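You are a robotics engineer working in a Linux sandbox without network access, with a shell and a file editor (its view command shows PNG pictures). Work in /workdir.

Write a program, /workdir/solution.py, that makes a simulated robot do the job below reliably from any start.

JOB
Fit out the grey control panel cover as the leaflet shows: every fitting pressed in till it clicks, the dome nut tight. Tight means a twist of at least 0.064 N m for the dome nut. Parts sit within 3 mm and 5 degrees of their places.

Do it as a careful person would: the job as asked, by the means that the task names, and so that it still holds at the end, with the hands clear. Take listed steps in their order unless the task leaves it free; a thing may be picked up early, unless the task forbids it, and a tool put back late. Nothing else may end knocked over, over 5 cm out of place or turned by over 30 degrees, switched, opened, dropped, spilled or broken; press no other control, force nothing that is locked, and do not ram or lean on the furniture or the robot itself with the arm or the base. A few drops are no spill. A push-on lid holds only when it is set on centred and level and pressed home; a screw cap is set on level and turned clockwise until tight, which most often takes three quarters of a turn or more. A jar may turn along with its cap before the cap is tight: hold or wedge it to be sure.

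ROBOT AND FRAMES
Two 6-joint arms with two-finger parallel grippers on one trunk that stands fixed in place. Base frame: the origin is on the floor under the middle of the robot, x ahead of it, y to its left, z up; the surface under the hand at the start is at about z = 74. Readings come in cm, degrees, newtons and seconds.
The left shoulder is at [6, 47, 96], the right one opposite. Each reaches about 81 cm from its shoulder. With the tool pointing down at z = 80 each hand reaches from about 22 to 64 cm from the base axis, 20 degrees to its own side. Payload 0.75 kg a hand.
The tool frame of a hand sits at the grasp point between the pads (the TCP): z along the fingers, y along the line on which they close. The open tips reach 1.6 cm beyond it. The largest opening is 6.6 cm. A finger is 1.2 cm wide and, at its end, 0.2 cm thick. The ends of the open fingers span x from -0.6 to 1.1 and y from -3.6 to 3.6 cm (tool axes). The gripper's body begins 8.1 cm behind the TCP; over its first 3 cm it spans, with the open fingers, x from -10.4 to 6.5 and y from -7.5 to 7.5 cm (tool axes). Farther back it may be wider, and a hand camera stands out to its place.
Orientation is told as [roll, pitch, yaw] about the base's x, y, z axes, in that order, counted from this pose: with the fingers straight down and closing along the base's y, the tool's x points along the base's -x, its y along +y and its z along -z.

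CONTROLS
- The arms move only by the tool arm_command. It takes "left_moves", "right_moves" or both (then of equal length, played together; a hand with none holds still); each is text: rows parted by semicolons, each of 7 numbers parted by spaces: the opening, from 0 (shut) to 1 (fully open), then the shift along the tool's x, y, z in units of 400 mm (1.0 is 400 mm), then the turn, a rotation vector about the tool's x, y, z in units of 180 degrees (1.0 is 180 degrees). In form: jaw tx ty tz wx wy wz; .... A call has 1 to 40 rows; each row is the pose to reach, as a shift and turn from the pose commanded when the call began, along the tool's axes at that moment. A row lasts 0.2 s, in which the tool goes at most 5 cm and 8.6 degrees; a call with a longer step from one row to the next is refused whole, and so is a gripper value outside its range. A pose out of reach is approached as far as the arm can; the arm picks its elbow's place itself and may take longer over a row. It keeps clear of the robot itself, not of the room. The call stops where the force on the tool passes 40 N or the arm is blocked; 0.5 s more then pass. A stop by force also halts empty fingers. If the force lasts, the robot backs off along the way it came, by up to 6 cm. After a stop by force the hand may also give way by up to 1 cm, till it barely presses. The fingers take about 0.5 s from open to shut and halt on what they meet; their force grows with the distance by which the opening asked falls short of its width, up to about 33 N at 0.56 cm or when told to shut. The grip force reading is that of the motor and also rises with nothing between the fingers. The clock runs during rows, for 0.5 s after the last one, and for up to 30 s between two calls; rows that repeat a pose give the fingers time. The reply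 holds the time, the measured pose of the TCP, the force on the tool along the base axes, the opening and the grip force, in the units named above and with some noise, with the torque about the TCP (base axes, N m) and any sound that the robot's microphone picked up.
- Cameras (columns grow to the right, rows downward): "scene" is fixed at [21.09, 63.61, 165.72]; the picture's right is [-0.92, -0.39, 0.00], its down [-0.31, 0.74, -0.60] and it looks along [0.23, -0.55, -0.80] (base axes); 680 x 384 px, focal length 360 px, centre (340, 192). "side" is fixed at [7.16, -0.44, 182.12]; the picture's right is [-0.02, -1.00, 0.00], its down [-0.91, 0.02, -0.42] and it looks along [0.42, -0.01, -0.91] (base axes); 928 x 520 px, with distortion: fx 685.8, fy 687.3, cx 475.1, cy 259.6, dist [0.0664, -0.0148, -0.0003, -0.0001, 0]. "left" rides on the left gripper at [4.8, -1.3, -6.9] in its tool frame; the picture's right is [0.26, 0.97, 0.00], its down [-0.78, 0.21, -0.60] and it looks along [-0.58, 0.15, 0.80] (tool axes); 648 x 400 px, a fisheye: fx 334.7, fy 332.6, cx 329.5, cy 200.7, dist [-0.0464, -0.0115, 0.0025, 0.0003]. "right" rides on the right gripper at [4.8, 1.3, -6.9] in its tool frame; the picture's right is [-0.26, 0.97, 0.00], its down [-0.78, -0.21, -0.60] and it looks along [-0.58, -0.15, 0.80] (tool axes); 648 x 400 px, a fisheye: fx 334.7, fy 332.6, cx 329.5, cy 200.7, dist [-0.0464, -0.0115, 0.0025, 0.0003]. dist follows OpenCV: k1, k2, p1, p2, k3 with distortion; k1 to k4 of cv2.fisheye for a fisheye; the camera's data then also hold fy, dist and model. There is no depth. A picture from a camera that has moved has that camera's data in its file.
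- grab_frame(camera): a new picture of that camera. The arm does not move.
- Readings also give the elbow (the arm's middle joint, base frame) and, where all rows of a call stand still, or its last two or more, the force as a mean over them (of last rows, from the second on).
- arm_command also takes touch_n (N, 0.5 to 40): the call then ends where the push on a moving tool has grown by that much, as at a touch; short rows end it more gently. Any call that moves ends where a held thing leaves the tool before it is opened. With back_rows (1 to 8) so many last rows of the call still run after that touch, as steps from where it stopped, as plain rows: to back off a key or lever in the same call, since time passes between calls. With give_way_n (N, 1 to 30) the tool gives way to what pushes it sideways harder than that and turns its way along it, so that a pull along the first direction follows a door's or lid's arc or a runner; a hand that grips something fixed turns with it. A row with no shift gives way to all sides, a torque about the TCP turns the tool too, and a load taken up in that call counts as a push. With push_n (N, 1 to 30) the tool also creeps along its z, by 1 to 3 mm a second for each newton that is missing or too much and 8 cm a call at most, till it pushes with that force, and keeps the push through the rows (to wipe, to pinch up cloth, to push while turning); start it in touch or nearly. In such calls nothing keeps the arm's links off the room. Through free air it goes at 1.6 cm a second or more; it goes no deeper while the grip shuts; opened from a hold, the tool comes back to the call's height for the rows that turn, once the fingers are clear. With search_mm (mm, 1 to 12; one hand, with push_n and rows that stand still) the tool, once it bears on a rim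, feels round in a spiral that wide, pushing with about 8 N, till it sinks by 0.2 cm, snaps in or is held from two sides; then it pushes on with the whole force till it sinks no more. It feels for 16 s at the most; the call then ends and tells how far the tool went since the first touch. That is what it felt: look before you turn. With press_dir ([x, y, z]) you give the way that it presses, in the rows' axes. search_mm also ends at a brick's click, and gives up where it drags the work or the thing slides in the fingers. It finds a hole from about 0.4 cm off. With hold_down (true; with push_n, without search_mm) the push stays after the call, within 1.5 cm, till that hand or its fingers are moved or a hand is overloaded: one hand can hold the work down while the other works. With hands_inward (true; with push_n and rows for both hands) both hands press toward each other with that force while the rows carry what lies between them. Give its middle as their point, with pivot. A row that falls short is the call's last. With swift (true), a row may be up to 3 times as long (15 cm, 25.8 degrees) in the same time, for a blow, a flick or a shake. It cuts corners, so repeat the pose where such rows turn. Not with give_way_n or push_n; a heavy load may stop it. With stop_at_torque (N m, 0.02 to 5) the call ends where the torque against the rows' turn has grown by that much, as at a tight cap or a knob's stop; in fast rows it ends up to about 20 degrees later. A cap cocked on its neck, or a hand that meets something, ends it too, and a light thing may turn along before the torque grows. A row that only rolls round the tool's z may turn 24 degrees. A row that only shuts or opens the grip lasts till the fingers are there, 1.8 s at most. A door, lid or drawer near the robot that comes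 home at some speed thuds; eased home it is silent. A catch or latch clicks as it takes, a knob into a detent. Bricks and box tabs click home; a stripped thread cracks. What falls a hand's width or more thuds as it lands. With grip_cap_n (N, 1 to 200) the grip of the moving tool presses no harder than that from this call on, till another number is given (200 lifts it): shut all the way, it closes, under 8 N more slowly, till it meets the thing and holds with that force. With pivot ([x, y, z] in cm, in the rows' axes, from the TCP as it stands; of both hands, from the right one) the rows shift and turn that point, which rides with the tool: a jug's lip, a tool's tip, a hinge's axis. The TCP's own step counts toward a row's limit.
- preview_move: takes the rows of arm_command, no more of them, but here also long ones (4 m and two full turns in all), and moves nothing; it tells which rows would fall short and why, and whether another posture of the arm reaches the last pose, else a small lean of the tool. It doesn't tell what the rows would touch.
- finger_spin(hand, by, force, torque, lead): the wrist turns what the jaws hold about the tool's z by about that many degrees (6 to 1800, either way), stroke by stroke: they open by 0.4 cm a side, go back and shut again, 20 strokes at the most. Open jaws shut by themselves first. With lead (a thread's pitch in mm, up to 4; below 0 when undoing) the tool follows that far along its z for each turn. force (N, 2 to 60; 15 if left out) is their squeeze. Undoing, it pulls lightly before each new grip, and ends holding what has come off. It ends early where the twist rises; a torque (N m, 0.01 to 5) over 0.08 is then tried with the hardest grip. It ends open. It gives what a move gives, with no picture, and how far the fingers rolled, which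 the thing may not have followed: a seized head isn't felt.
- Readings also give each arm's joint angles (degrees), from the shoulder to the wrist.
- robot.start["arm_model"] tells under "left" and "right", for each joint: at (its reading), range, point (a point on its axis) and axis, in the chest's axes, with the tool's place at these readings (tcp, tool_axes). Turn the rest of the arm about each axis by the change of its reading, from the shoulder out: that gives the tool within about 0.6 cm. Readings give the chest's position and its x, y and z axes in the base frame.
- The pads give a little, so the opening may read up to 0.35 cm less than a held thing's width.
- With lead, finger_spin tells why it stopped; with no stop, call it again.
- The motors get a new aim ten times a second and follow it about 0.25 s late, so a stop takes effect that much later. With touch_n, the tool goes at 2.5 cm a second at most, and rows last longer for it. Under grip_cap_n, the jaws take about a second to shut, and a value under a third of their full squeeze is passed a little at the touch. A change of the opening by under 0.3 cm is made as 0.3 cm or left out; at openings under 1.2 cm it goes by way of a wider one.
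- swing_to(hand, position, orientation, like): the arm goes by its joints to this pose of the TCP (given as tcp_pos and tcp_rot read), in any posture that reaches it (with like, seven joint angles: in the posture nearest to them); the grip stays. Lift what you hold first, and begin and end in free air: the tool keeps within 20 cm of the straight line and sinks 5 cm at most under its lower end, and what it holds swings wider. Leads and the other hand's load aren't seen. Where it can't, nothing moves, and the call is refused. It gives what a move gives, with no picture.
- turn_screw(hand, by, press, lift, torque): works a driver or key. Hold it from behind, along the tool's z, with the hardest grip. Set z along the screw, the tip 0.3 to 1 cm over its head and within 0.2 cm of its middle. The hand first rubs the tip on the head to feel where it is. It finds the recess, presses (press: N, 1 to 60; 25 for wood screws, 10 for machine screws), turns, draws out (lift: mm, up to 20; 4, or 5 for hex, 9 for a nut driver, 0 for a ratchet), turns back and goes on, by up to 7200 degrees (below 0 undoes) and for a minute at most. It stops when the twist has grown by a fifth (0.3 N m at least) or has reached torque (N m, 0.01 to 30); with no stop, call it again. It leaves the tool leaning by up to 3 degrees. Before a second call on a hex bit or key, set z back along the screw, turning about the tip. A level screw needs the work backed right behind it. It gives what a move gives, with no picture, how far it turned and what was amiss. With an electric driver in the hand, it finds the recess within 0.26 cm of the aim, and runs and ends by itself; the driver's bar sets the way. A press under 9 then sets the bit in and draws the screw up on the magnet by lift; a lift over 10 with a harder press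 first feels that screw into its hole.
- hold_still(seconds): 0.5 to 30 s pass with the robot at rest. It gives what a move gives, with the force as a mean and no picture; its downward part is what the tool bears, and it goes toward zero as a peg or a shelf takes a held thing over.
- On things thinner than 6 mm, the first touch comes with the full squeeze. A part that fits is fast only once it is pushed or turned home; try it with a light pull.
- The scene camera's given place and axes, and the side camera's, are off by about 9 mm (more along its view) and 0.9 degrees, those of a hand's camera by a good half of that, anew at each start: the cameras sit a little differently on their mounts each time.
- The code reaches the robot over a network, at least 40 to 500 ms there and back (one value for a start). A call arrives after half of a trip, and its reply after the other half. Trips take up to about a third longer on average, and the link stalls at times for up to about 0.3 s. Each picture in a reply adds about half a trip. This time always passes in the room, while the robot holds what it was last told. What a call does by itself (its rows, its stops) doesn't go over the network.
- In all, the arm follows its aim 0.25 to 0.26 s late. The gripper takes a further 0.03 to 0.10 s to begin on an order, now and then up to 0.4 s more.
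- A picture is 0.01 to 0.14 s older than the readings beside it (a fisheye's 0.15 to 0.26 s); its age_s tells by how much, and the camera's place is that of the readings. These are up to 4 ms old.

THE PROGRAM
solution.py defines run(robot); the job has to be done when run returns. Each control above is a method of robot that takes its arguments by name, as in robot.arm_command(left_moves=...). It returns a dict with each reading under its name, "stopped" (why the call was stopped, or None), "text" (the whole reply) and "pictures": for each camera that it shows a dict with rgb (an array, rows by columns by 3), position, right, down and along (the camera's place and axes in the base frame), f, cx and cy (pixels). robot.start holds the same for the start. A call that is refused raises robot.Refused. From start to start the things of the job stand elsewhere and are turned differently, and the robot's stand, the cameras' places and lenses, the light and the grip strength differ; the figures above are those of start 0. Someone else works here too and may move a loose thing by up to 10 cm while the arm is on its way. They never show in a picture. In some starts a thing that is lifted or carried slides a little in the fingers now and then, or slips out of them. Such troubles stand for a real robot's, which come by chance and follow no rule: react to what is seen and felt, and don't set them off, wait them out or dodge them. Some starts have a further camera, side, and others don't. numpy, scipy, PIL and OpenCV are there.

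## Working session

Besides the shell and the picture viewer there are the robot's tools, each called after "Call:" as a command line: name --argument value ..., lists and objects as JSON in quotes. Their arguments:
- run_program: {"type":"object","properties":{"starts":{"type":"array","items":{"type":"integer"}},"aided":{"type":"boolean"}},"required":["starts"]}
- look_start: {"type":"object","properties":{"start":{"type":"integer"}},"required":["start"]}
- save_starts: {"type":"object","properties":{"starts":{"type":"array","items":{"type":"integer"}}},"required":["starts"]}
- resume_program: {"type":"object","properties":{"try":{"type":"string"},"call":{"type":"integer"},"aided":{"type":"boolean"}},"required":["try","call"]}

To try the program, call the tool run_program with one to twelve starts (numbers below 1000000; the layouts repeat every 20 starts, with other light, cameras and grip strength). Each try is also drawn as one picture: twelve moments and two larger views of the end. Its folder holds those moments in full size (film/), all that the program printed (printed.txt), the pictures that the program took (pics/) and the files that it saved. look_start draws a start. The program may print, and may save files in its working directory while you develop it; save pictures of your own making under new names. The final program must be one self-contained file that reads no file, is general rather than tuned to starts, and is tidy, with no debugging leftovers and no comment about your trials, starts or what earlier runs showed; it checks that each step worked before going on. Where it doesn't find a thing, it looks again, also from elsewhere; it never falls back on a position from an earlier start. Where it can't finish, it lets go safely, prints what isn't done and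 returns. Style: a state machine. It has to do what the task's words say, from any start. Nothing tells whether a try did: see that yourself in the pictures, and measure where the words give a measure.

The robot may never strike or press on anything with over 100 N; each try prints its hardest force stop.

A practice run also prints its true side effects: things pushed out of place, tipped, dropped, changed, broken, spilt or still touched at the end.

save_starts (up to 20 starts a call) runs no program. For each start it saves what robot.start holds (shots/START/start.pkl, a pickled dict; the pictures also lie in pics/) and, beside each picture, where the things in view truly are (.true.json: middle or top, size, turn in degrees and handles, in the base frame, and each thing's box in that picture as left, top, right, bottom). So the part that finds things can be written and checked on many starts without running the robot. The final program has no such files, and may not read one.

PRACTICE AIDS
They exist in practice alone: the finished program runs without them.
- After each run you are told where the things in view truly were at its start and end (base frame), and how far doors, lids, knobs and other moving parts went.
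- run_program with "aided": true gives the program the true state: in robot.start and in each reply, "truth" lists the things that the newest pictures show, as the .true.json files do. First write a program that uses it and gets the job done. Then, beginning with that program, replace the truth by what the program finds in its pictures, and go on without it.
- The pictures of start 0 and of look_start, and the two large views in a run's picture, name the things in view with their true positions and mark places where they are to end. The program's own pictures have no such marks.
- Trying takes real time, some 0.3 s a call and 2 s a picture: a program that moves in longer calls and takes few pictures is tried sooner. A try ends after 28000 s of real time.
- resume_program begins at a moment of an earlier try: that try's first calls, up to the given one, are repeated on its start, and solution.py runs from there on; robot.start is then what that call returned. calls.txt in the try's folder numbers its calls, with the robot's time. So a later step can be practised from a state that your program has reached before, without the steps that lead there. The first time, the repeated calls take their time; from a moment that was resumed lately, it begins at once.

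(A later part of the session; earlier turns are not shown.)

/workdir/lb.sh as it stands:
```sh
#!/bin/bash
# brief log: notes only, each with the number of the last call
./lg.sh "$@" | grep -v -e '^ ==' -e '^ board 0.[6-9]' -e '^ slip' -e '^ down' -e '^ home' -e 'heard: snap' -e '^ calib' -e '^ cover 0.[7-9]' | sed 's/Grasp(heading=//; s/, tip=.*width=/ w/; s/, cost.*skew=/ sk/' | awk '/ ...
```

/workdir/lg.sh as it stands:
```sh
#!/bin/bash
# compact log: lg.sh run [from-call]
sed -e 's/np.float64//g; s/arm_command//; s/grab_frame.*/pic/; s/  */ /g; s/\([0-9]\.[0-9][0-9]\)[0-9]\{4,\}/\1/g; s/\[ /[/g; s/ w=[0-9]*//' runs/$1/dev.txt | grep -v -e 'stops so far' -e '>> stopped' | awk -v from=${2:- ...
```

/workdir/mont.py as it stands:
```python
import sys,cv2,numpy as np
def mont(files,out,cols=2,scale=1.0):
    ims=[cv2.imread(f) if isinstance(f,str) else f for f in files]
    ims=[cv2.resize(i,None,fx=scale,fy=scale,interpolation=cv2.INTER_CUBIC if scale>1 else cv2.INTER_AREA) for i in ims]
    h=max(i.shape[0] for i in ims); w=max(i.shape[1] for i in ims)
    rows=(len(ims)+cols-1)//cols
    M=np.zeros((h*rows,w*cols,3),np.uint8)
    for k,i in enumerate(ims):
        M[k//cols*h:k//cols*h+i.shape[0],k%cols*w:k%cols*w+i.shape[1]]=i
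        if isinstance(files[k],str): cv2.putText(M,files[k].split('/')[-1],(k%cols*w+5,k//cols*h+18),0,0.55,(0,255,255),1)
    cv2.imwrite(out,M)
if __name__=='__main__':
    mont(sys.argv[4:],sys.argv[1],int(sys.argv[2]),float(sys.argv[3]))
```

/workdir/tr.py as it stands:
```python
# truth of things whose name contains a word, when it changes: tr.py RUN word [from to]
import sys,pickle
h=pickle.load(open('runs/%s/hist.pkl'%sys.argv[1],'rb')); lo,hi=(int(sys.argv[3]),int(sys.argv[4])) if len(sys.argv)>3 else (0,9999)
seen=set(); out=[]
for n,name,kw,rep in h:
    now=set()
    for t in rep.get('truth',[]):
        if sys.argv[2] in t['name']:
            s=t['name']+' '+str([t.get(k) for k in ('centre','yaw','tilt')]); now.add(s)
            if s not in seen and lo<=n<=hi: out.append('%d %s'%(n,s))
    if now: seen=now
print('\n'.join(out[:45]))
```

```bash
cd /workdir; for s in 0 1 2 3 7 10 15 17; do echo "--- $s"; grep -h RESULT runs/016_start$s/dev.txt | sed 's/ *RESULT //; s/True/T/; s/False/F/; s/\[.snap.\]/s/; s/\[\]/-/' | tr '\n' ';'; echo; grep -A30 Traceback runs/016_start$s/dev.txt | tail -4; done
```

```text
--- 0
rivet T 1 s;rivet T 1 s;rivet T 7 s;rivet T 1 s;grille T 1 s;grommet F 9 -;pushed grommet T;grille T 3 s;grommet F 1 -;pushed grommet T;green lamp T 1 s;yellow lamp T 1 s;red lamp F 1 -;pushed red lamp T;key T 11 s;GIVE UP key left hand 2.29;gland T 1 s;bezel F 4 -;pushed bezel T;collar T 2 -;stop button T 1 s;window F 1 -;pushed window T;
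Refused: row 1 steps farther than a row can; nothing moved

--- 1
rivet T 1 s;rivet F 10 -;pushed rivet F;rivet T 2 s;rivet T 2 s;grille F 2 -;pushed grille T;grommet F 2 -;pushed grommet T;grille T 1 s;grommet F 1 -;pushed grommet T;green lamp T 4 s;yellow lamp T 2 s;red lamp T 5 s;key T 1 s;key T 5 s;collar T 1 -;gland T 1 s;bezel F 1 -;pushed bezel T;
Refused: row 1 steps farther than a row can; nothing moved

--- 2
rivet T 1 s;rivet T 1 s;rivet T 4 s;rivet T 1 s;grille F 1 -;pushed grille T;grommet F 1 -;pushed grommet T;grille T 1 s;grommet F 1 -;pushed grommet T;green lamp F 2 -;pushed green lamp T;yellow lamp T 1 s;red lamp F 2 -;pushed red lamp T;key T 1 s;key T 6 s;GIVE UP collar right hand 3.94;gland T 1 s;bezel F 1 -;pushed bezel T;
Refused: row 1 steps farther than a row can; nothing moved

--- 3
rivet T 1 s;rivet T 1 s;rivet T 5 s;GIVE UP rivet right hand 1.42;grille T 1 s;grommet F 3 -;pushed grommet T;grille T 1 s;grommet F 6 -;pushed grommet T;green lamp T 1 s;yellow lamp T 2 s;red lamp T 1 s;key T 1 s;key T 2 s;collar T 1 -;gland T 2 s;bezel F 2 -;pushed bezel T;GIVE UP nut left 3.77;stop button T 1 s;window F 1 -;pushed window T;
--- 7
rivet T 1 s;rivet T 1 s;rivet T 3 s;rivet T 1 s;grille F 1 -;pushed grille T;grommet F 2 -;pushed grommet T;grille T 1 s;grommet F 2 -;pushed grommet T;green lamp T 2 s;yellow lamp T 2 s;red lamp T 3 s;key T 1 s;key T 2 s;gland T 1 s;bezel F 1 -;pushed bezel T;collar T 4 -;stop button T 1 s;window F 3 -;pushed window T;
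Refused: row 1 steps farther than a row can; nothing moved

--- 10
rivet T 1 s;rivet T 1 s;rivet T 9 s;rivet T 1 s;grille T 1 s;grommet F 3 -;pushed grommet T;grille T 1 s;grommet F 2 -;pushed grommet T;green lamp T 3 s;yellow lamp T 2 s;GIVE UP red lamp table 3.25;key T 2 s;key T 3 s;collar T 7 -;gland T 1 s;bezel F 2 -;pushed bezel T;
Refused: row 1 steps farther than a row can; nothing moved

--- 15
GIVE UP rivet left 6.59;GIVE UP rivet left 6.59;GIVE UP rivet right 6.59;GIVE UP rivet right 6.59;GIVE UP grille left 6.59;GIVE UP grommet left 6.59;GIVE UP grille right 6.59;GIVE UP grommet right 6.59;GIVE UP green lamp left 6.59;GIVE UP yellow lamp left 6.59;GIVE UP red lamp right 6.59;GIVE UP key left 0.0;GIVE UP key right 0.0;GIVE UP collar right 0.11;GIVE UP gland left 0.11;GIVE UP bezel left 0.14;GIVE UP stop button right 0.14;GIVE UP window right 0.14;GIVE UP nut left 0.0;
--- 17
rivet T 3 s;rivet T 1 s;rivet T 9 s;rivet T 1 s;grille T 1 s;grommet F 2 -;pushed grommet T;grille T 1 s;grommet F 4 -;pushed grommet T;green lamp T 2 s;yellow lamp T 2 s;GIVE UP red lamp table 3.33;key T 1 s;key T 4 s;collar T 1 -;gland T 2 s;bezel F 1 -;pushed bezel T;
Refused: row 1 steps farther than a row can; nothing moved
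```

```bash
cd /workdir; W=220 ./lg.sh 016_start15 0 30; echo; tail -50 runs/016_start0/dev.txt | cut -c1-220
```

```text
 == survey
#1 t=4.3 l rows 18 p[46.13, 33.0, 102.1] F[0.48, -0.01, 3.99] w6.59 g0
#2 t=7.4 r rows 12 p[46.19, -22.96, 102.23] F[3.94, 2.09, 4.67] w6.59 g0
#3 t=7.4 pic
 calibrated True
 left left 0.94 [69.62 34.39 76.18 2.81 0. 0. 0. 0. 0. 0. 0. 0. ]
 left cover 0.21 [69.62 34.39 76.18 2.81 0. 0. 0. 0. 0. 0. 0. 0. ]
#4 t=7.4 pic
 calibrated True
 right right 0.99 [69.62 34.39 76.18 2.81 52.35 -25.54 76.18 0.38 0. 0. 0. 0. ]
 right cover 0.00 [69.62 34.39 76.18 2.81 52.35 -25.54 76.18 0.38 0. 0. 0. 0. ]
 == choose
 PLAN rivet None inf None 
 == give_up
 RESULT GIVE UP rivet left 6.59
#5 t=7.4 pic
#6 t=7.4 pic
#7 t=12.5 l rows 2 p[46.1, 33.02, 101.96] F[-0.41, 0.51, 2.37] w6.59 g0
#8 t=14.7 l rows 8 p[43.29, 33.23, 96.65] F[-1.02, 0.0, 2.27] w6.59 g0
#9 t=14.7 pic
 == choose
 PLAN rivet None inf None 
 == give_up
 RESULT GIVE UP rivet left 6.59
#10 t=14.7 pic
#11 t=14.7 pic
#12 t=17.2 l rows 2 p[43.29, 33.23, 96.62] F[-2.96, 1.02, 1.31] w6.59 g0
#13 t=19.3 l rows 7 p[40.26, 33.24, 96.95] F[1.32, 0.22, 3.88] w6.59 g0
#14 t=19.3 pic
 == choose
 PLAN rivet None inf None 
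 == give_up
 RESULT GIVE UP rivet right 6.59
#15 t=19.3 pic
#16 t=19.3 pic
#17 t=21.9 l rows 2 p[40.24, 33.25, 96.9] F[0.37, 0.48, 3.52] w6.59 g0
#18 t=23.9 l rows 7 p[37.18, 33.27, 96.98] F[1.02, -0.11, 3.92] w6.59 g0
#19 t=23.9 pic
 == choose
 PLAN rivet None inf None 
 == give_up
 RESULT GIVE UP rivet right 6.59
#20 t=23.9 pic
#21 t=23.9 pic
#22 t=26.4 l rows 2 p[37.15, 33.27, 96.93] F[-0.05, -0.07, 3.66] w6.59 g0
#23 t=28.5 l rows 7 p[34.12, 33.38, 96.87] F[-0.09, 0.35, 3.22] w6.59 g0
#24 t=28.5 pic
 == choose
 PLAN grille None inf None 
 == give_up
 RESULT GIVE UP grille left 6.59
#25 t=28.5 pic
#26 t=28.5 pic
#27 t=30.6 l rows 2 p[34.1, 33.38, 96.84] F[-1.13, 0.98, 2.32] w6.59 g0
#28 t=32.8 l rows 7 p[30.92, 33.35, 96.86] F[0.54, 0.27, 3.98] w6.59 g0
#29 t=32.8 pic
 == choose
 PLAN grommet None inf None 
 == give_up
 RESULT GIVE UP grommet left 6.59
#30 t=32.8 pic

#411 t=964.3 w=869 arm_command  l rows 3 p[58.92, 5.63, 83.81] F[1.9, -2.2, 5.1] w1.60 g0
    RESULT pushed window True
#412 t=966.0 w=871 arm_command  l rows 4 p[58.81, 5.72, 85.59] F[1.0, 0.1, -7.7] w1.60 g0
    == choose
    PLAN nut left 0.1 Grasp(heading=180, lean=0, tip=array([-0.28,  0.  ,  0.3 ]), width=2.38, cost=0.0) 
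    == approach
#413 t=972.5 w=874 arm_command  l rows 28 p[43.54, 48.02, 80.95] F[1.7, -0.15, 4.4] w3.78 g0
#414 t=972.5 w=875 grab_frame {'camera': 'left'}
    left 0.83 surprise 1.1
    part 0.69 off [-0.03  0.02 -0.04 -0.1   0.31 -0.02] miss [ 0.09 -0.38 -0.03 -0.97 -0.42  0.1 ]
#415 t=974.5 w=876 arm_command  l rows 2 p[43.3, 48.32, 80.27] F[-3.4, -0.1, 2.5] w3.78 g0
#416 t=976.1 w=877 arm_command  l rows 4 p[43.44, 48.41, 78.21] F[2.0, -0.5, 3.9] w3.78 g0
    down [ 0.01 -0.05  0.05]
    == grasp
#417 t=977.8 w=878 arm_command {'grip_cap_n': 20} l rows 2 p[43.29, 48.42, 78.07] F[-0.71, 0.24, 3.98] w2.60 g18
    opening 2.6 for 2.38
    slip [-0.15  0.03 -0.09  0.04 -0.11  0.29]
    == carry
#418 t=984.9 w=883 arm_command  l rows 31 p[47.88, 13.65, 83.81] F[1.56, -1.28, 3.95] w2.60 g17
    == aim
#419 t=984.9 w=885 grab_frame {'camera': 'left'}
    cover 0.81 surprise 1.9
    held 0.66 slid [-0.08  0.01 -0.03 -0.05 -0.12  0.  ]
    vs survey [-0.07 -0.02 -0.02 -0.49 -0.23  0.13] off [ 0.05  0.1   1.53  0.96  0.33 -0.58]
    == screw
#420 t=986.9 w=886 arm_command  l rows 2 p[47.87, 13.56, 83.37] F[16.9, -12.4, -3.9] w2.60 g18
    above [ 0.03 -0.03  1.07  0.27 -0.05  0.13]
#421 t=989.2 w=889 arm_command  l rows 7 p[47.9, 13.66, 82.85] F[1.5, -0.9, 9.0] w2.60 g18
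    landed [0.04 0.06 0.55 0.17 0.03 0.07] [ 1.5 -0.9  9. ]
#422 t=994.9 w=896 arm_command {'stop_at_torque': 0.13} l rows 24 p[47.98, 13.69, 82.72] F[5.5, -3.3, 10.3] w2.60 g19
    turned 240 [-0.11 -0.05  0.41] [ 5.5 -3.3 10.3] [0.2, 0.12, -0.02] 2.6
#423 t=996.1 w=898 arm_command  l rows 2 p[47.97, 13.7, 82.75] F[12.0, -9.2, 2.0] w2.60 g18
#424 t=997.6 w=899 arm_command  l rows 2 p[47.98, 13.71, 82.75] F[6.52, -5.22, -0.08] w3.80 g0
    Traceback (most recent call last):
  File "/workdir/drv.py", line 15, in drive
    state=state()
  File "/workdir/src/g_job.py", line 334, in screw
    arm.send([arm.aim - ROLL * 300] * 2)
    ~~~~~~~~^^^^^^^^^^^^^^^^^^^^^^^^^^^^
  File "/workdir/src/d_arms.py", line 117, in send
    reply = self.robot.arm_command(**{self.side + "_moves": ";".join(rows)}, **options)
  File "/workdir/rec.py", line 11, in call
    rep=getattr(s._r,name)(**kw); s.n+=1
           ~~~~~~~~~~~~^^
Refused: row 1 steps farther than a row can; nothing moved
```

```bash
cd /workdir; ls runs/016_start15/ov | head -5; ls runs/016_start15/pics | head; python mont.py v/a.png 2 0.7 runs/016_start15/ov/003_left.jpg runs/016_start15/ov/003_cover.jpg runs/016_start15/ov/004_right.jpg runs/016_start15/ov/004_cover.jpg; for s in 0 2 3; do n=$(grep -B3 -m1 "GIVE UP" runs/016_start$s/dev.txt | grep -o '^#[0-9]*' | tail -1); echo $s $n; done; ./lb.sh 016_start0 | grep -n -B32 "GIVE UP" | cut -c1-170
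```

```text
003_cover.jpg
003_left.jpg
004_cover.jpg
004_right.jpg
062_left.jpg
000_left.json
000_left.png
000_right.json
000_right.png
000_scene.json
000_scene.png
000_side.json
000_side.png
004_left.json
004_left.png
0 #302
2 #290
3 #80
185-#259 RESULT key True 11 ['snap']
186-#261 seated 0.89 [-0.05 0.02 0.08 0.24 0.82 0.01]
187-#261 PLAN key right 7.2 180, lean=-5 w3.2, cost=0.48) relay
188-#264 right 0.92 surprise 0.5
189-#264 part 0.97 off [-0.01 0. 0.01 0.08 0.14 -0. ] miss [-0.1 0.03 -0.01 -0.02 -0.19 -0.03]
190-#267 opening 3.09 for 3.2
191-#269 held 0.69 slid [0.19 -0.02 -0.15 -0. 1.58 0.11]
192-#271 stood [0.04 0.01 0.11 -0.06 -0.05 -0.02]
193-#274 PLAN key left 2.8 90, lean=-15 w2.4, cost=0.36) 
194-#277 part 0.87 off [0.1 -0.39 0.01 -0.01 -0. -1.19] miss [-0.24 0.44 -0.32 0.32 -0.2 0.78]
195-#280 opening 2.29 for 2.4
196-#282 held 0.80 slid [0. 0.04 0.06 0.18 -0.02 -0.05]
197-#282 vs survey [0.02 -0.06 0.08 0.05 -0.02 -0.12] off [0.11 0.09 2.35 -0.03 -0.09 0.33]
198-#283 peck [0. 0.] landed [-0.04 -0.13 1.07 -0.67 0.05 -0.2 ] depth 0.28 Fz 8
199-#284 peck [0. 0.03] landed [-0.01 0.02 1.12 -0.26 -0.23 -0.09] depth 0.23 Fz 10
200-#285 peck [0.05 0. ] landed [0.09 -0.01 1.13 -0.46 0.05 -0.07] depth 0.22 Fz 10
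201-#286 peck [-0.05 0.05] landed [-0.17 0.09 1.16 -0.08 0.16 -0.09] depth 0.19 Fz 8
202-#287 peck [0. 0.08] landed [-0.11 0.15 1.14 0.01 0.44 0.05] depth 0.21 Fz 10
203-#289 held 0.80 slid [0. 0.04 0.06 0.36 0.06 -0.02]
204-#289 vs survey [-0.01 -0.01 0.07 0.01 0.06 -0.08] off [-0.08 0.09 2.46 0.28 0.7 0.23]
205-#290 peck [0. 0.] landed [0.07 -0.13 1.07 -0.3 -0.22 -0.22] depth 0.28 Fz 8
206-#291 peck [0.03 0.08] landed [0.02 0.08 1.13 -0.22 -0.11 -0.07] depth 0.22 Fz 8
207-#292 peck [-0.1 -0.05] landed [-0.09 -0.08 1.09 -0.23 -0.03 -0.09] depth 0.26 Fz 8
208-#293 peck [0.12 0.1 ] landed [0.3 0.02 1.12 -0.2 -0.22 0.01] depth 0.23 Fz 10
209-#294 peck [0.1 0.12] landed [0.06 0.08 1.14 -0.31 -0.1 -0.27] depth 0.21 Fz 7
210-#296 held 0.80 slid [0. 0.04 0.06 0.45 -0.01 -0.06]
211-#296 vs survey [-0.03 0.03 0.06 0.05 -0.03 -0.1 ] off [0.01 0.05 2.67 -0.01 0.05 -0.02]
212-#297 peck [-0.12 -0.03] landed [-0.12 -0.11 1.12 -0.36 -0.31 -0.14] depth 0.23 Fz 7
213-#298 peck [0.15 -0.05] landed [0.2 -0.05 1.16 -0.45 -0.03 0.03] depth 0.19 Fz 9
214-#299 peck [0.08 0.2 ] landed [0.23 0.14 1.15 -0.55 -0.2 0.03] depth 0.20 Fz 11
215-#300 peck [-0.1 0.03] landed [-0.12 0.02 1.14 -0.58 -0.22 0.09] depth 0.21 Fz 10
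216-#301 peck [0.03 0.22] landed [-0.05 0.29 1.15 -0.16 -0.07 -0.2 ] depth 0.20 Fz 8
217:#302 RESULT GIVE UP key left hand 2.29
```

View /workdir/v/a.png

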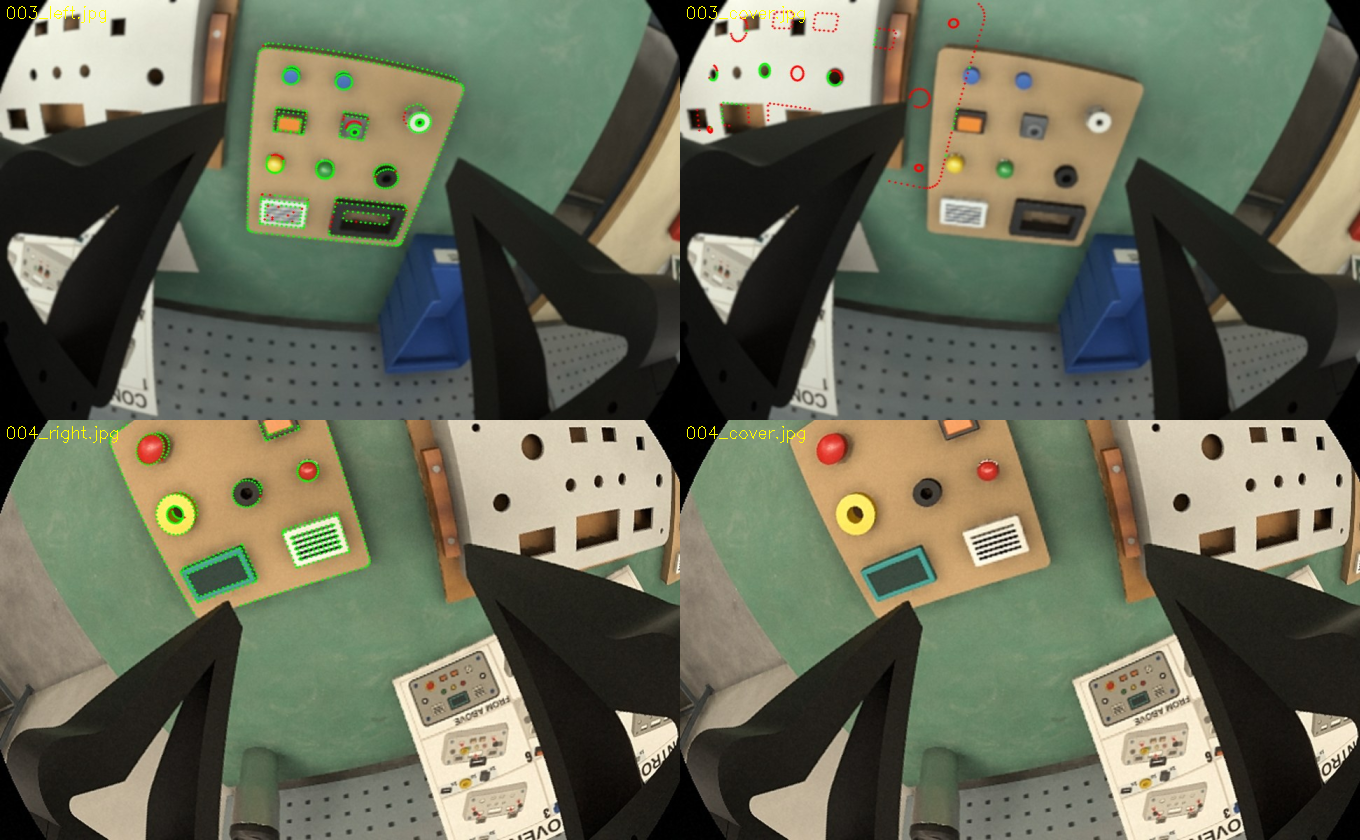

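```bash
cd /workdir; python tr.py 016_start0 key 277 303; echo; ./lb.sh 016_start1 12 45 | cut -c1-150; python tr.py 016_start1 rivet 14 45
```

```text
280 push key [[33.3, 2.4, 75.3], -61.0, 0]
281 push key [[47.2, 2.6, 81.7], -90.0, 0]
283 push key [[47.1, 2.5, 80.5], -90.0, 0]
284 push key [[47.1, 2.6, 80.5], -90.0, 0]
285 push key [[47.3, 2.6, 80.5], -90.0, 0]
286 push key [[47.0, 2.7, 80.5], -90.0, 0]
287 push key [[47.0, 2.7, 80.5], -90.0, 1]
288 push key [[47.0, 2.7, 81.8], -90.0, 1]
289 push key [[47.0, 2.6, 81.8], -90.0, 1]
290 push key [[47.2, 2.5, 80.5], -90.0, 0]
291 push key [[47.1, 7.7, 79.2], -90.0, 0]
291 push key [[47.2, 2.7, 80.5], -90.0, 0]
292 push key [[47.0, 2.5, 80.5], -90.0, 0]
293 push key [[47.4, 2.6, 80.5], -90.0, 0]
294 push key [[47.2, 2.7, 80.5], -90.0, 0]
295 push key [[47.1, 2.7, 82.0], -90.0, 0]
297 push key [[47.0, 2.6, 80.5], -90.0, 0]
298 push key [[47.3, 2.6, 80.5], -90.0, 0]
299 push key [[47.3, 2.8, 80.5], -90.0, 0]
300 push key [[46.9, 2.7, 80.5], -90.0, 0]
301 push key [[47.0, 2.9, 80.5], -90.0, 0]
302 push key [[47.1, 2.7, 82.0], -90.0, 1]
303 push key [[47.0, 2.7, 82.0], -90.0, 1]

#12 peck [0. 0.] landed [0.01 0.03 0.41 0.28 -0.06 -0.06] depth 0.89 Fz 4
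#14 force 12 [60.54 19.87 79.43] [-7. 3.5 16.7]
#17 RESULT rivet True 1 ['snap']
#19 seated 0.63 [-0.01 0.01 0.01 0.05 -0.09 0. ]
#19 PLAN rivet left 0.0 0, lean=0 w1.6, cost=0.0) 
#21 left 0.88 surprise 0.7
#21 part 0.74 off [0.01 0. -0.04 0.06 -0.07 0.09] miss [0.08 -0.08 0.11 -0.12 -0.21 0.06]
#23 opening 1.43 for 1.6
#25 held 0.51 slid [0.03 0. -0.03 0. -0.15 -0. ]
#25 vs survey [-0.03 0.03 0.01 0.16 -0.24 0.09] off [-0.12 -0.01 2.48 -0.09 0.37 0.12]
#26 peck [0. 0.] landed [0.31 0.09 1.26 0.01 -0.49 -0.41] depth 0.04 Fz 14
#27 peck [0. 0.] landed [0.16 -0.06 1.16 -0.38 -0.39 -0.23] depth 0.14 Fz 15
#28 peck [0. 0.] landed [0.15 -0.03 1.16 -0.06 -0.67 -0.3 ] depth 0.14 Fz 13
#29 peck [-0.03 0. ] landed [-0.07 -0.1 1.21 -0.18 -0.26 -0.22] depth 0.09 Fz 13
#30 peck [0. 0.03] landed [0.12 0.02 1.15 -0.24 -0.58 -0.21] depth 0.15 Fz 14
#32 held 0.37 slid [0.01 0. -0.08 -0. -0.02 -0. ]
#32 vs survey [-0. 0.01 0.02 0.2 -0.19 0.01] off [0.16 -0.03 2.63 -0.05 -0.28 -0.17]
#33 peck [-0.03 0.03] landed [-0.06 0.08 1.09 -0.26 -0.51 -0.32] depth 0.21 Fz 13
#34 peck [0. 0.] landed [-0.08 -0.06 1.02 -0.29 -0.37 -0.13] depth 0.28 Fz 12
#35 peck [0. 0.03] landed [-0.11 0.07 0.99 -0.01 -0.07 -0.13] depth 0.31 Fz 10
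#36 peck [0.03 0.03] landed [-0.07 0.02 0.93 -0.07 -0.16 -0.33] depth 0.37 Fz 10
#37 peck [0.05 0.1 ] landed [0.02 0.16 0.9 -0.2 0.03 -0.04] depth 0.40 Fz 11
#39 force 12 [45.22 19.83 79.66] [0.6 0.1 19.7]
#40 force 18 [45.2 19.82 79.63] [-0.2 0.4 23.7]
#41 force 24 [45.15 19.81 79.47] [3.9 -2.2 27.5]
#44 RESULT rivet False 10 []
14 push rivet [[61.2, 19.8, 79.1], -79.0, 0]
24 push rivet [[45.4, 19.8, 81.5], -90.0, 5]
26 push rivet [[45.7, 20.0, 80.3], -91.0, 8]
27 push rivet [[45.5, 19.8, 80.3], -91.0, 12]
28 push rivet [[45.5, 19.9, 80.3], -92.0, 17]
29 push rivet [[45.3, 19.8, 80.4], -93.0, 20]
30 push rivet [[45.4, 20.0, 80.3], -94.0, 25]
31 push rivet [[45.5, 19.9, 81.8], -94.0, 26]
33 push rivet [[45.2, 20.0, 80.3], -95.0, 30]
34 push rivet [[45.2, 19.9, 80.3], -97.0, 37]
35 push rivet [[45.1, 20.1, 80.3], -98.0, 40]
36 push rivet [[45.2, 20.0, 80.2], -99.0, 43]
37 push rivet [[45.3, 20.1, 80.2], -100.0, 45]
38 push rivet [[45.5, 20.0, 80.0], -107.0, 62]
39 push rivet [[61.1, 19.9, 79.1], -79.0, 0]
39 push rivet [[45.5, 20.0, 79.9], -111.0, 72]
40 push rivet [[45.5, 20.0, 79.9], -111.0, 73]
42 push rivet [[45.5, 20.0, 79.9], -112.0, 73]
44 push rivet [[45.4, 20.0, 79.9], -112.0, 74]
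```

```bash
cd /workdir; ./lb.sh 016_start2 260 292 | cut -c1-150; python tr.py 016_start2 collar 260 292;  ./lb.sh 016_start3 50 82 | cut -c1-150; python tr.py 016_start3 rivet 54 82
```

```text
#260 seated 0.87 [-0.04 0. 0.06 0.21 0.55 0.36]
#260 PLAN key right 8.6 90, lean=20 w2.4, cost=0.36) 
#263 right 0.93 surprise 1.2
#263 part 0.98 off [-0.06 -0.04 0.02 0.12 -0.23 -0.01] miss [-0.13 0.12 -0.11 -0.2 0.49 0.25]
#266 opening 2.27 for 2.4
#268 held 0.86 slid [0.03 0.01 0.14 -0.97 0.05 -0.07]
#268 vs survey [-0.04 -0.02 -0.05 -0.07 0.21 0.11] off [0.25 -0.04 2.24 -0.52 -0.4 -0.02]
#269 peck [0. 0.] landed [0.11 0.04 1.25 0.29 -0.28 -0.24] depth 0.10 Fz 8
#270 peck [-0.03 0. ] landed [0.15 -0.08 1.32 0.19 -0.19 -0.3 ] depth 0.03 Fz 8
#271 peck [-0.03 0. ] landed [-0.01 0.04 1.25 0.4 -0.36 -0.16] depth 0.10 Fz 7
#272 peck [-0.05 -0.05] landed [-0.06 -0.07 1.3 0.5 -0.36 -0.25] depth 0.05 Fz 9
#273 peck [-0.08 0.05] landed [-0.03 0.02 1.23 0.4 -0.46 -0.19] depth 0.12 Fz 6
#275 held 0.83 slid [0.03 0.01 0.15 -1.41 0.06 -0.05]
#275 vs survey [0. 0.03 -0.06 -0.11 0.1 0.03] off [-0.04 -0.15 2.36 -0.28 -0.01 -0.03]
#276 peck [0.03 -0.12] landed [-0.01 0. 1.05 0.34 -0.17 -0.05] depth 0.30 Fz 5
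#278 force 12 [46.48 2.64 79.62] [8.4 10.9 16.1]
#281 RESULT key True 6 ['snap']
#283 seated 0.97 [0.01 -0. 0.1 0.29 -0.02 0.13]
#283 PLAN collar right 1.6 210, lean=-15 w4.4, cost=0.0) 
#285 right 0.90 surprise 0.9
#285 part 0.78 off [0.02 0.03 0.04 0.08 0.15 0.11] miss [-0.11 0.16 -0.03 1.01 -0.02 -0.49]
#287 opening 4.1 for 4.4
#289 held 0.74 slid [0.06 0.03 0.05 -0.13 0.3 0.01]
#289 vs survey [0.07 0.11 0.01 -0.26 -0.41 -0.19] off [-0.42 -0.46 1.58 -0.78 0.45 0.35]
#290 peck [0. 0.] landed [0.13 0.13 0.73 0.18 -0.39 -0.12] depth 0.07 Fz 11
#290 RESULT GIVE UP collar right hand 3.94
287 stop collar [[54.2, -33.5, 76.3], -91.0, 0]
288 stop collar [[47.9, -4.3, 80.8], -90.0, 2]
290 stop collar [[48.4, -3.8, 79.9], -82.0, 8]
291 stop collar [[48.4, -3.7, 79.9], -82.0, 8]
292 stop collar [[48.4, -3.8, 79.9], -82.0, 8]
#51 RESULT rivet True 5 ['snap']
#53 seated 0.73 [-0.01 0.01 0.06 -0.03 -0.03 0. ]
#53 PLAN rivet right 0.0 0, lean=0 w1.6, cost=0.0) 
#56 right 0.81 surprise 1.1
#56 part 0.88 off [0.02 -0. -0.04 0.07 0.23 0.05] miss [0.02 0.15 0.17 0.46 -0.19 -0.46]
#58 opening 1.42 for 1.6
#60 held 0.61 slid [-0.05 -0. -0. -0. 0.07 0. ]
#60 vs survey [-0.05 -0.16 0.05 0.07 -0.08 0.33] off [0.05 0.28 2.35 -0.35 -0.43 -0.06]
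#61 peck [0. 0.] landed [-0.03 0.03 1.17 0.17 -0.46 -0.28] depth 0.13 Fz 10
#62 peck [0.03 -0.03] landed [0.18 -0.03 1.17 0.21 -0.09 -0.29] depth 0.13 Fz 14
#63 peck [0. -0.05] landed [0. -0.04 1.17 0.23 -0.38 -0.28] depth 0.13 Fz 12
#64 peck [0.03 0.08] landed [0.09 0.1 1.18 0.29 -0.3 -0.08] depth 0.12 Fz 12
#65 peck [-0.1 -0.03] landed [-0.15 -0.06 1.17 0.22 -0.23 0.03] depth 0.13 Fz 10
#67 held 0.61 slid [-0.06 -0. -0. -0.01 -0.08 0. ]
#67 vs survey [-0.05 -0.14 0.05 0.05 -0.07 0.36] off [-0.03 0.09 2.62 -0.07 0.15 -0.12]
#68 peck [-0.05 0.1 ] landed [0.03 0.13 1.16 0.05 -0.33 -0.05] depth 0.14 Fz 10
#69 peck [0.03 -0.12] landed [0. -0.12 1.16 0.25 -0.09 -0.04] depth 0.14 Fz 14
#70 peck [-0.1 0.08] landed [-0.16 -0.12 1.15 -0.02 -0.25 -0.04] depth 0.15 Fz 11
#71 peck [-0.1 0.1] landed [-0.07 0.06 1.17 0.19 -0.18 -0.34] depth 0.13 Fz 10
#72 peck [0.1 -0.08] landed [0.22 0. 1.18 0.25 -0.1 -0.45] depth 0.12 Fz 13
#74 cover 0.68 surprise 1.6
#74 held 0.60 slid [-0.06 -0. 0. -0.02 -0.05 0. ]
#74 vs survey [-0.05 -0.12 0.05 0.12 -0.09 0.34] off [0.09 -0.1 2.53 -0.21 0.24 -0.41]
#75 peck [0.08 -0.1 ] landed [-0.02 -0.06 1.17 0.13 -0.42 0.08] depth 0.13 Fz 10
#76 peck [-0.15 0.12] landed [-0.22 0.19 1.14 0.19 -0.21 0.08] depth 0.16 Fz 12
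#77 peck [0.1 -0.15] landed [0.02 -0.19 1.17 0.17 0.08 -0.13] depth 0.13 Fz 11
#78 peck [-0.05 0.2 ] landed [-0.02 0.21 1.13 0.05 -0.23 -0.14] depth 0.17 Fz 11
#79 peck [0.12 -0.1 ] landed [0.22 0.01 1.14 0.4 -0.26 0.07] depth 0.16 Fz 10
#80 RESULT GIVE UP rivet right hand 1.42
59 push rivet [[45.6, -9.8, 81.5], -60.0, 1]
61 push rivet [[45.5, -10.1, 80.3], -60.0, 0]
62 push rivet [[45.7, -10.2, 80.4], -60.0, 0]
63 push rivet [[45.6, -10.2, 80.3], -60.0, 1]
64 push rivet [[45.6, -10.1, 80.3], -60.0, 1]
65 push rivet [[45.4, -10.2, 80.3], -60.0, 1]
66 push rivet [[45.5, -10.1, 81.8], -60.0, 1]
68 push rivet [[45.6, -10.0, 80.3], -60.0, 1]
69 push rivet [[45.5, -10.3, 80.4], -60.0, 1]
70 push rivet [[45.4, -10.3, 80.4], -60.0, 1]
71 push rivet [[45.5, -10.1, 80.3], -60.0, 1]
72 push rivet [[45.8, -10.2, 80.4], -60.0, 1]
73 push rivet [[45.6, -10.3, 81.7], -60.0, 2]
75 push rivet [[45.5, -10.3, 80.4], -60.0, 1]
76 push rivet [[45.3, -10.0, 80.3], -60.0, 1]
77 push rivet [[45.5, -10.4, 80.4], -60.0, 2]
78 push rivet [[45.5, -10.0, 80.3], -60.0, 2]
79 push rivet [[45.7, -10.2, 80.4], -60.0, 1]
80 push rivet [[45.5, -10.2, 81.9], -60.0, 2]
82 push rivet [[45.5, -10.1, 81.9], -60.0, 2]
```

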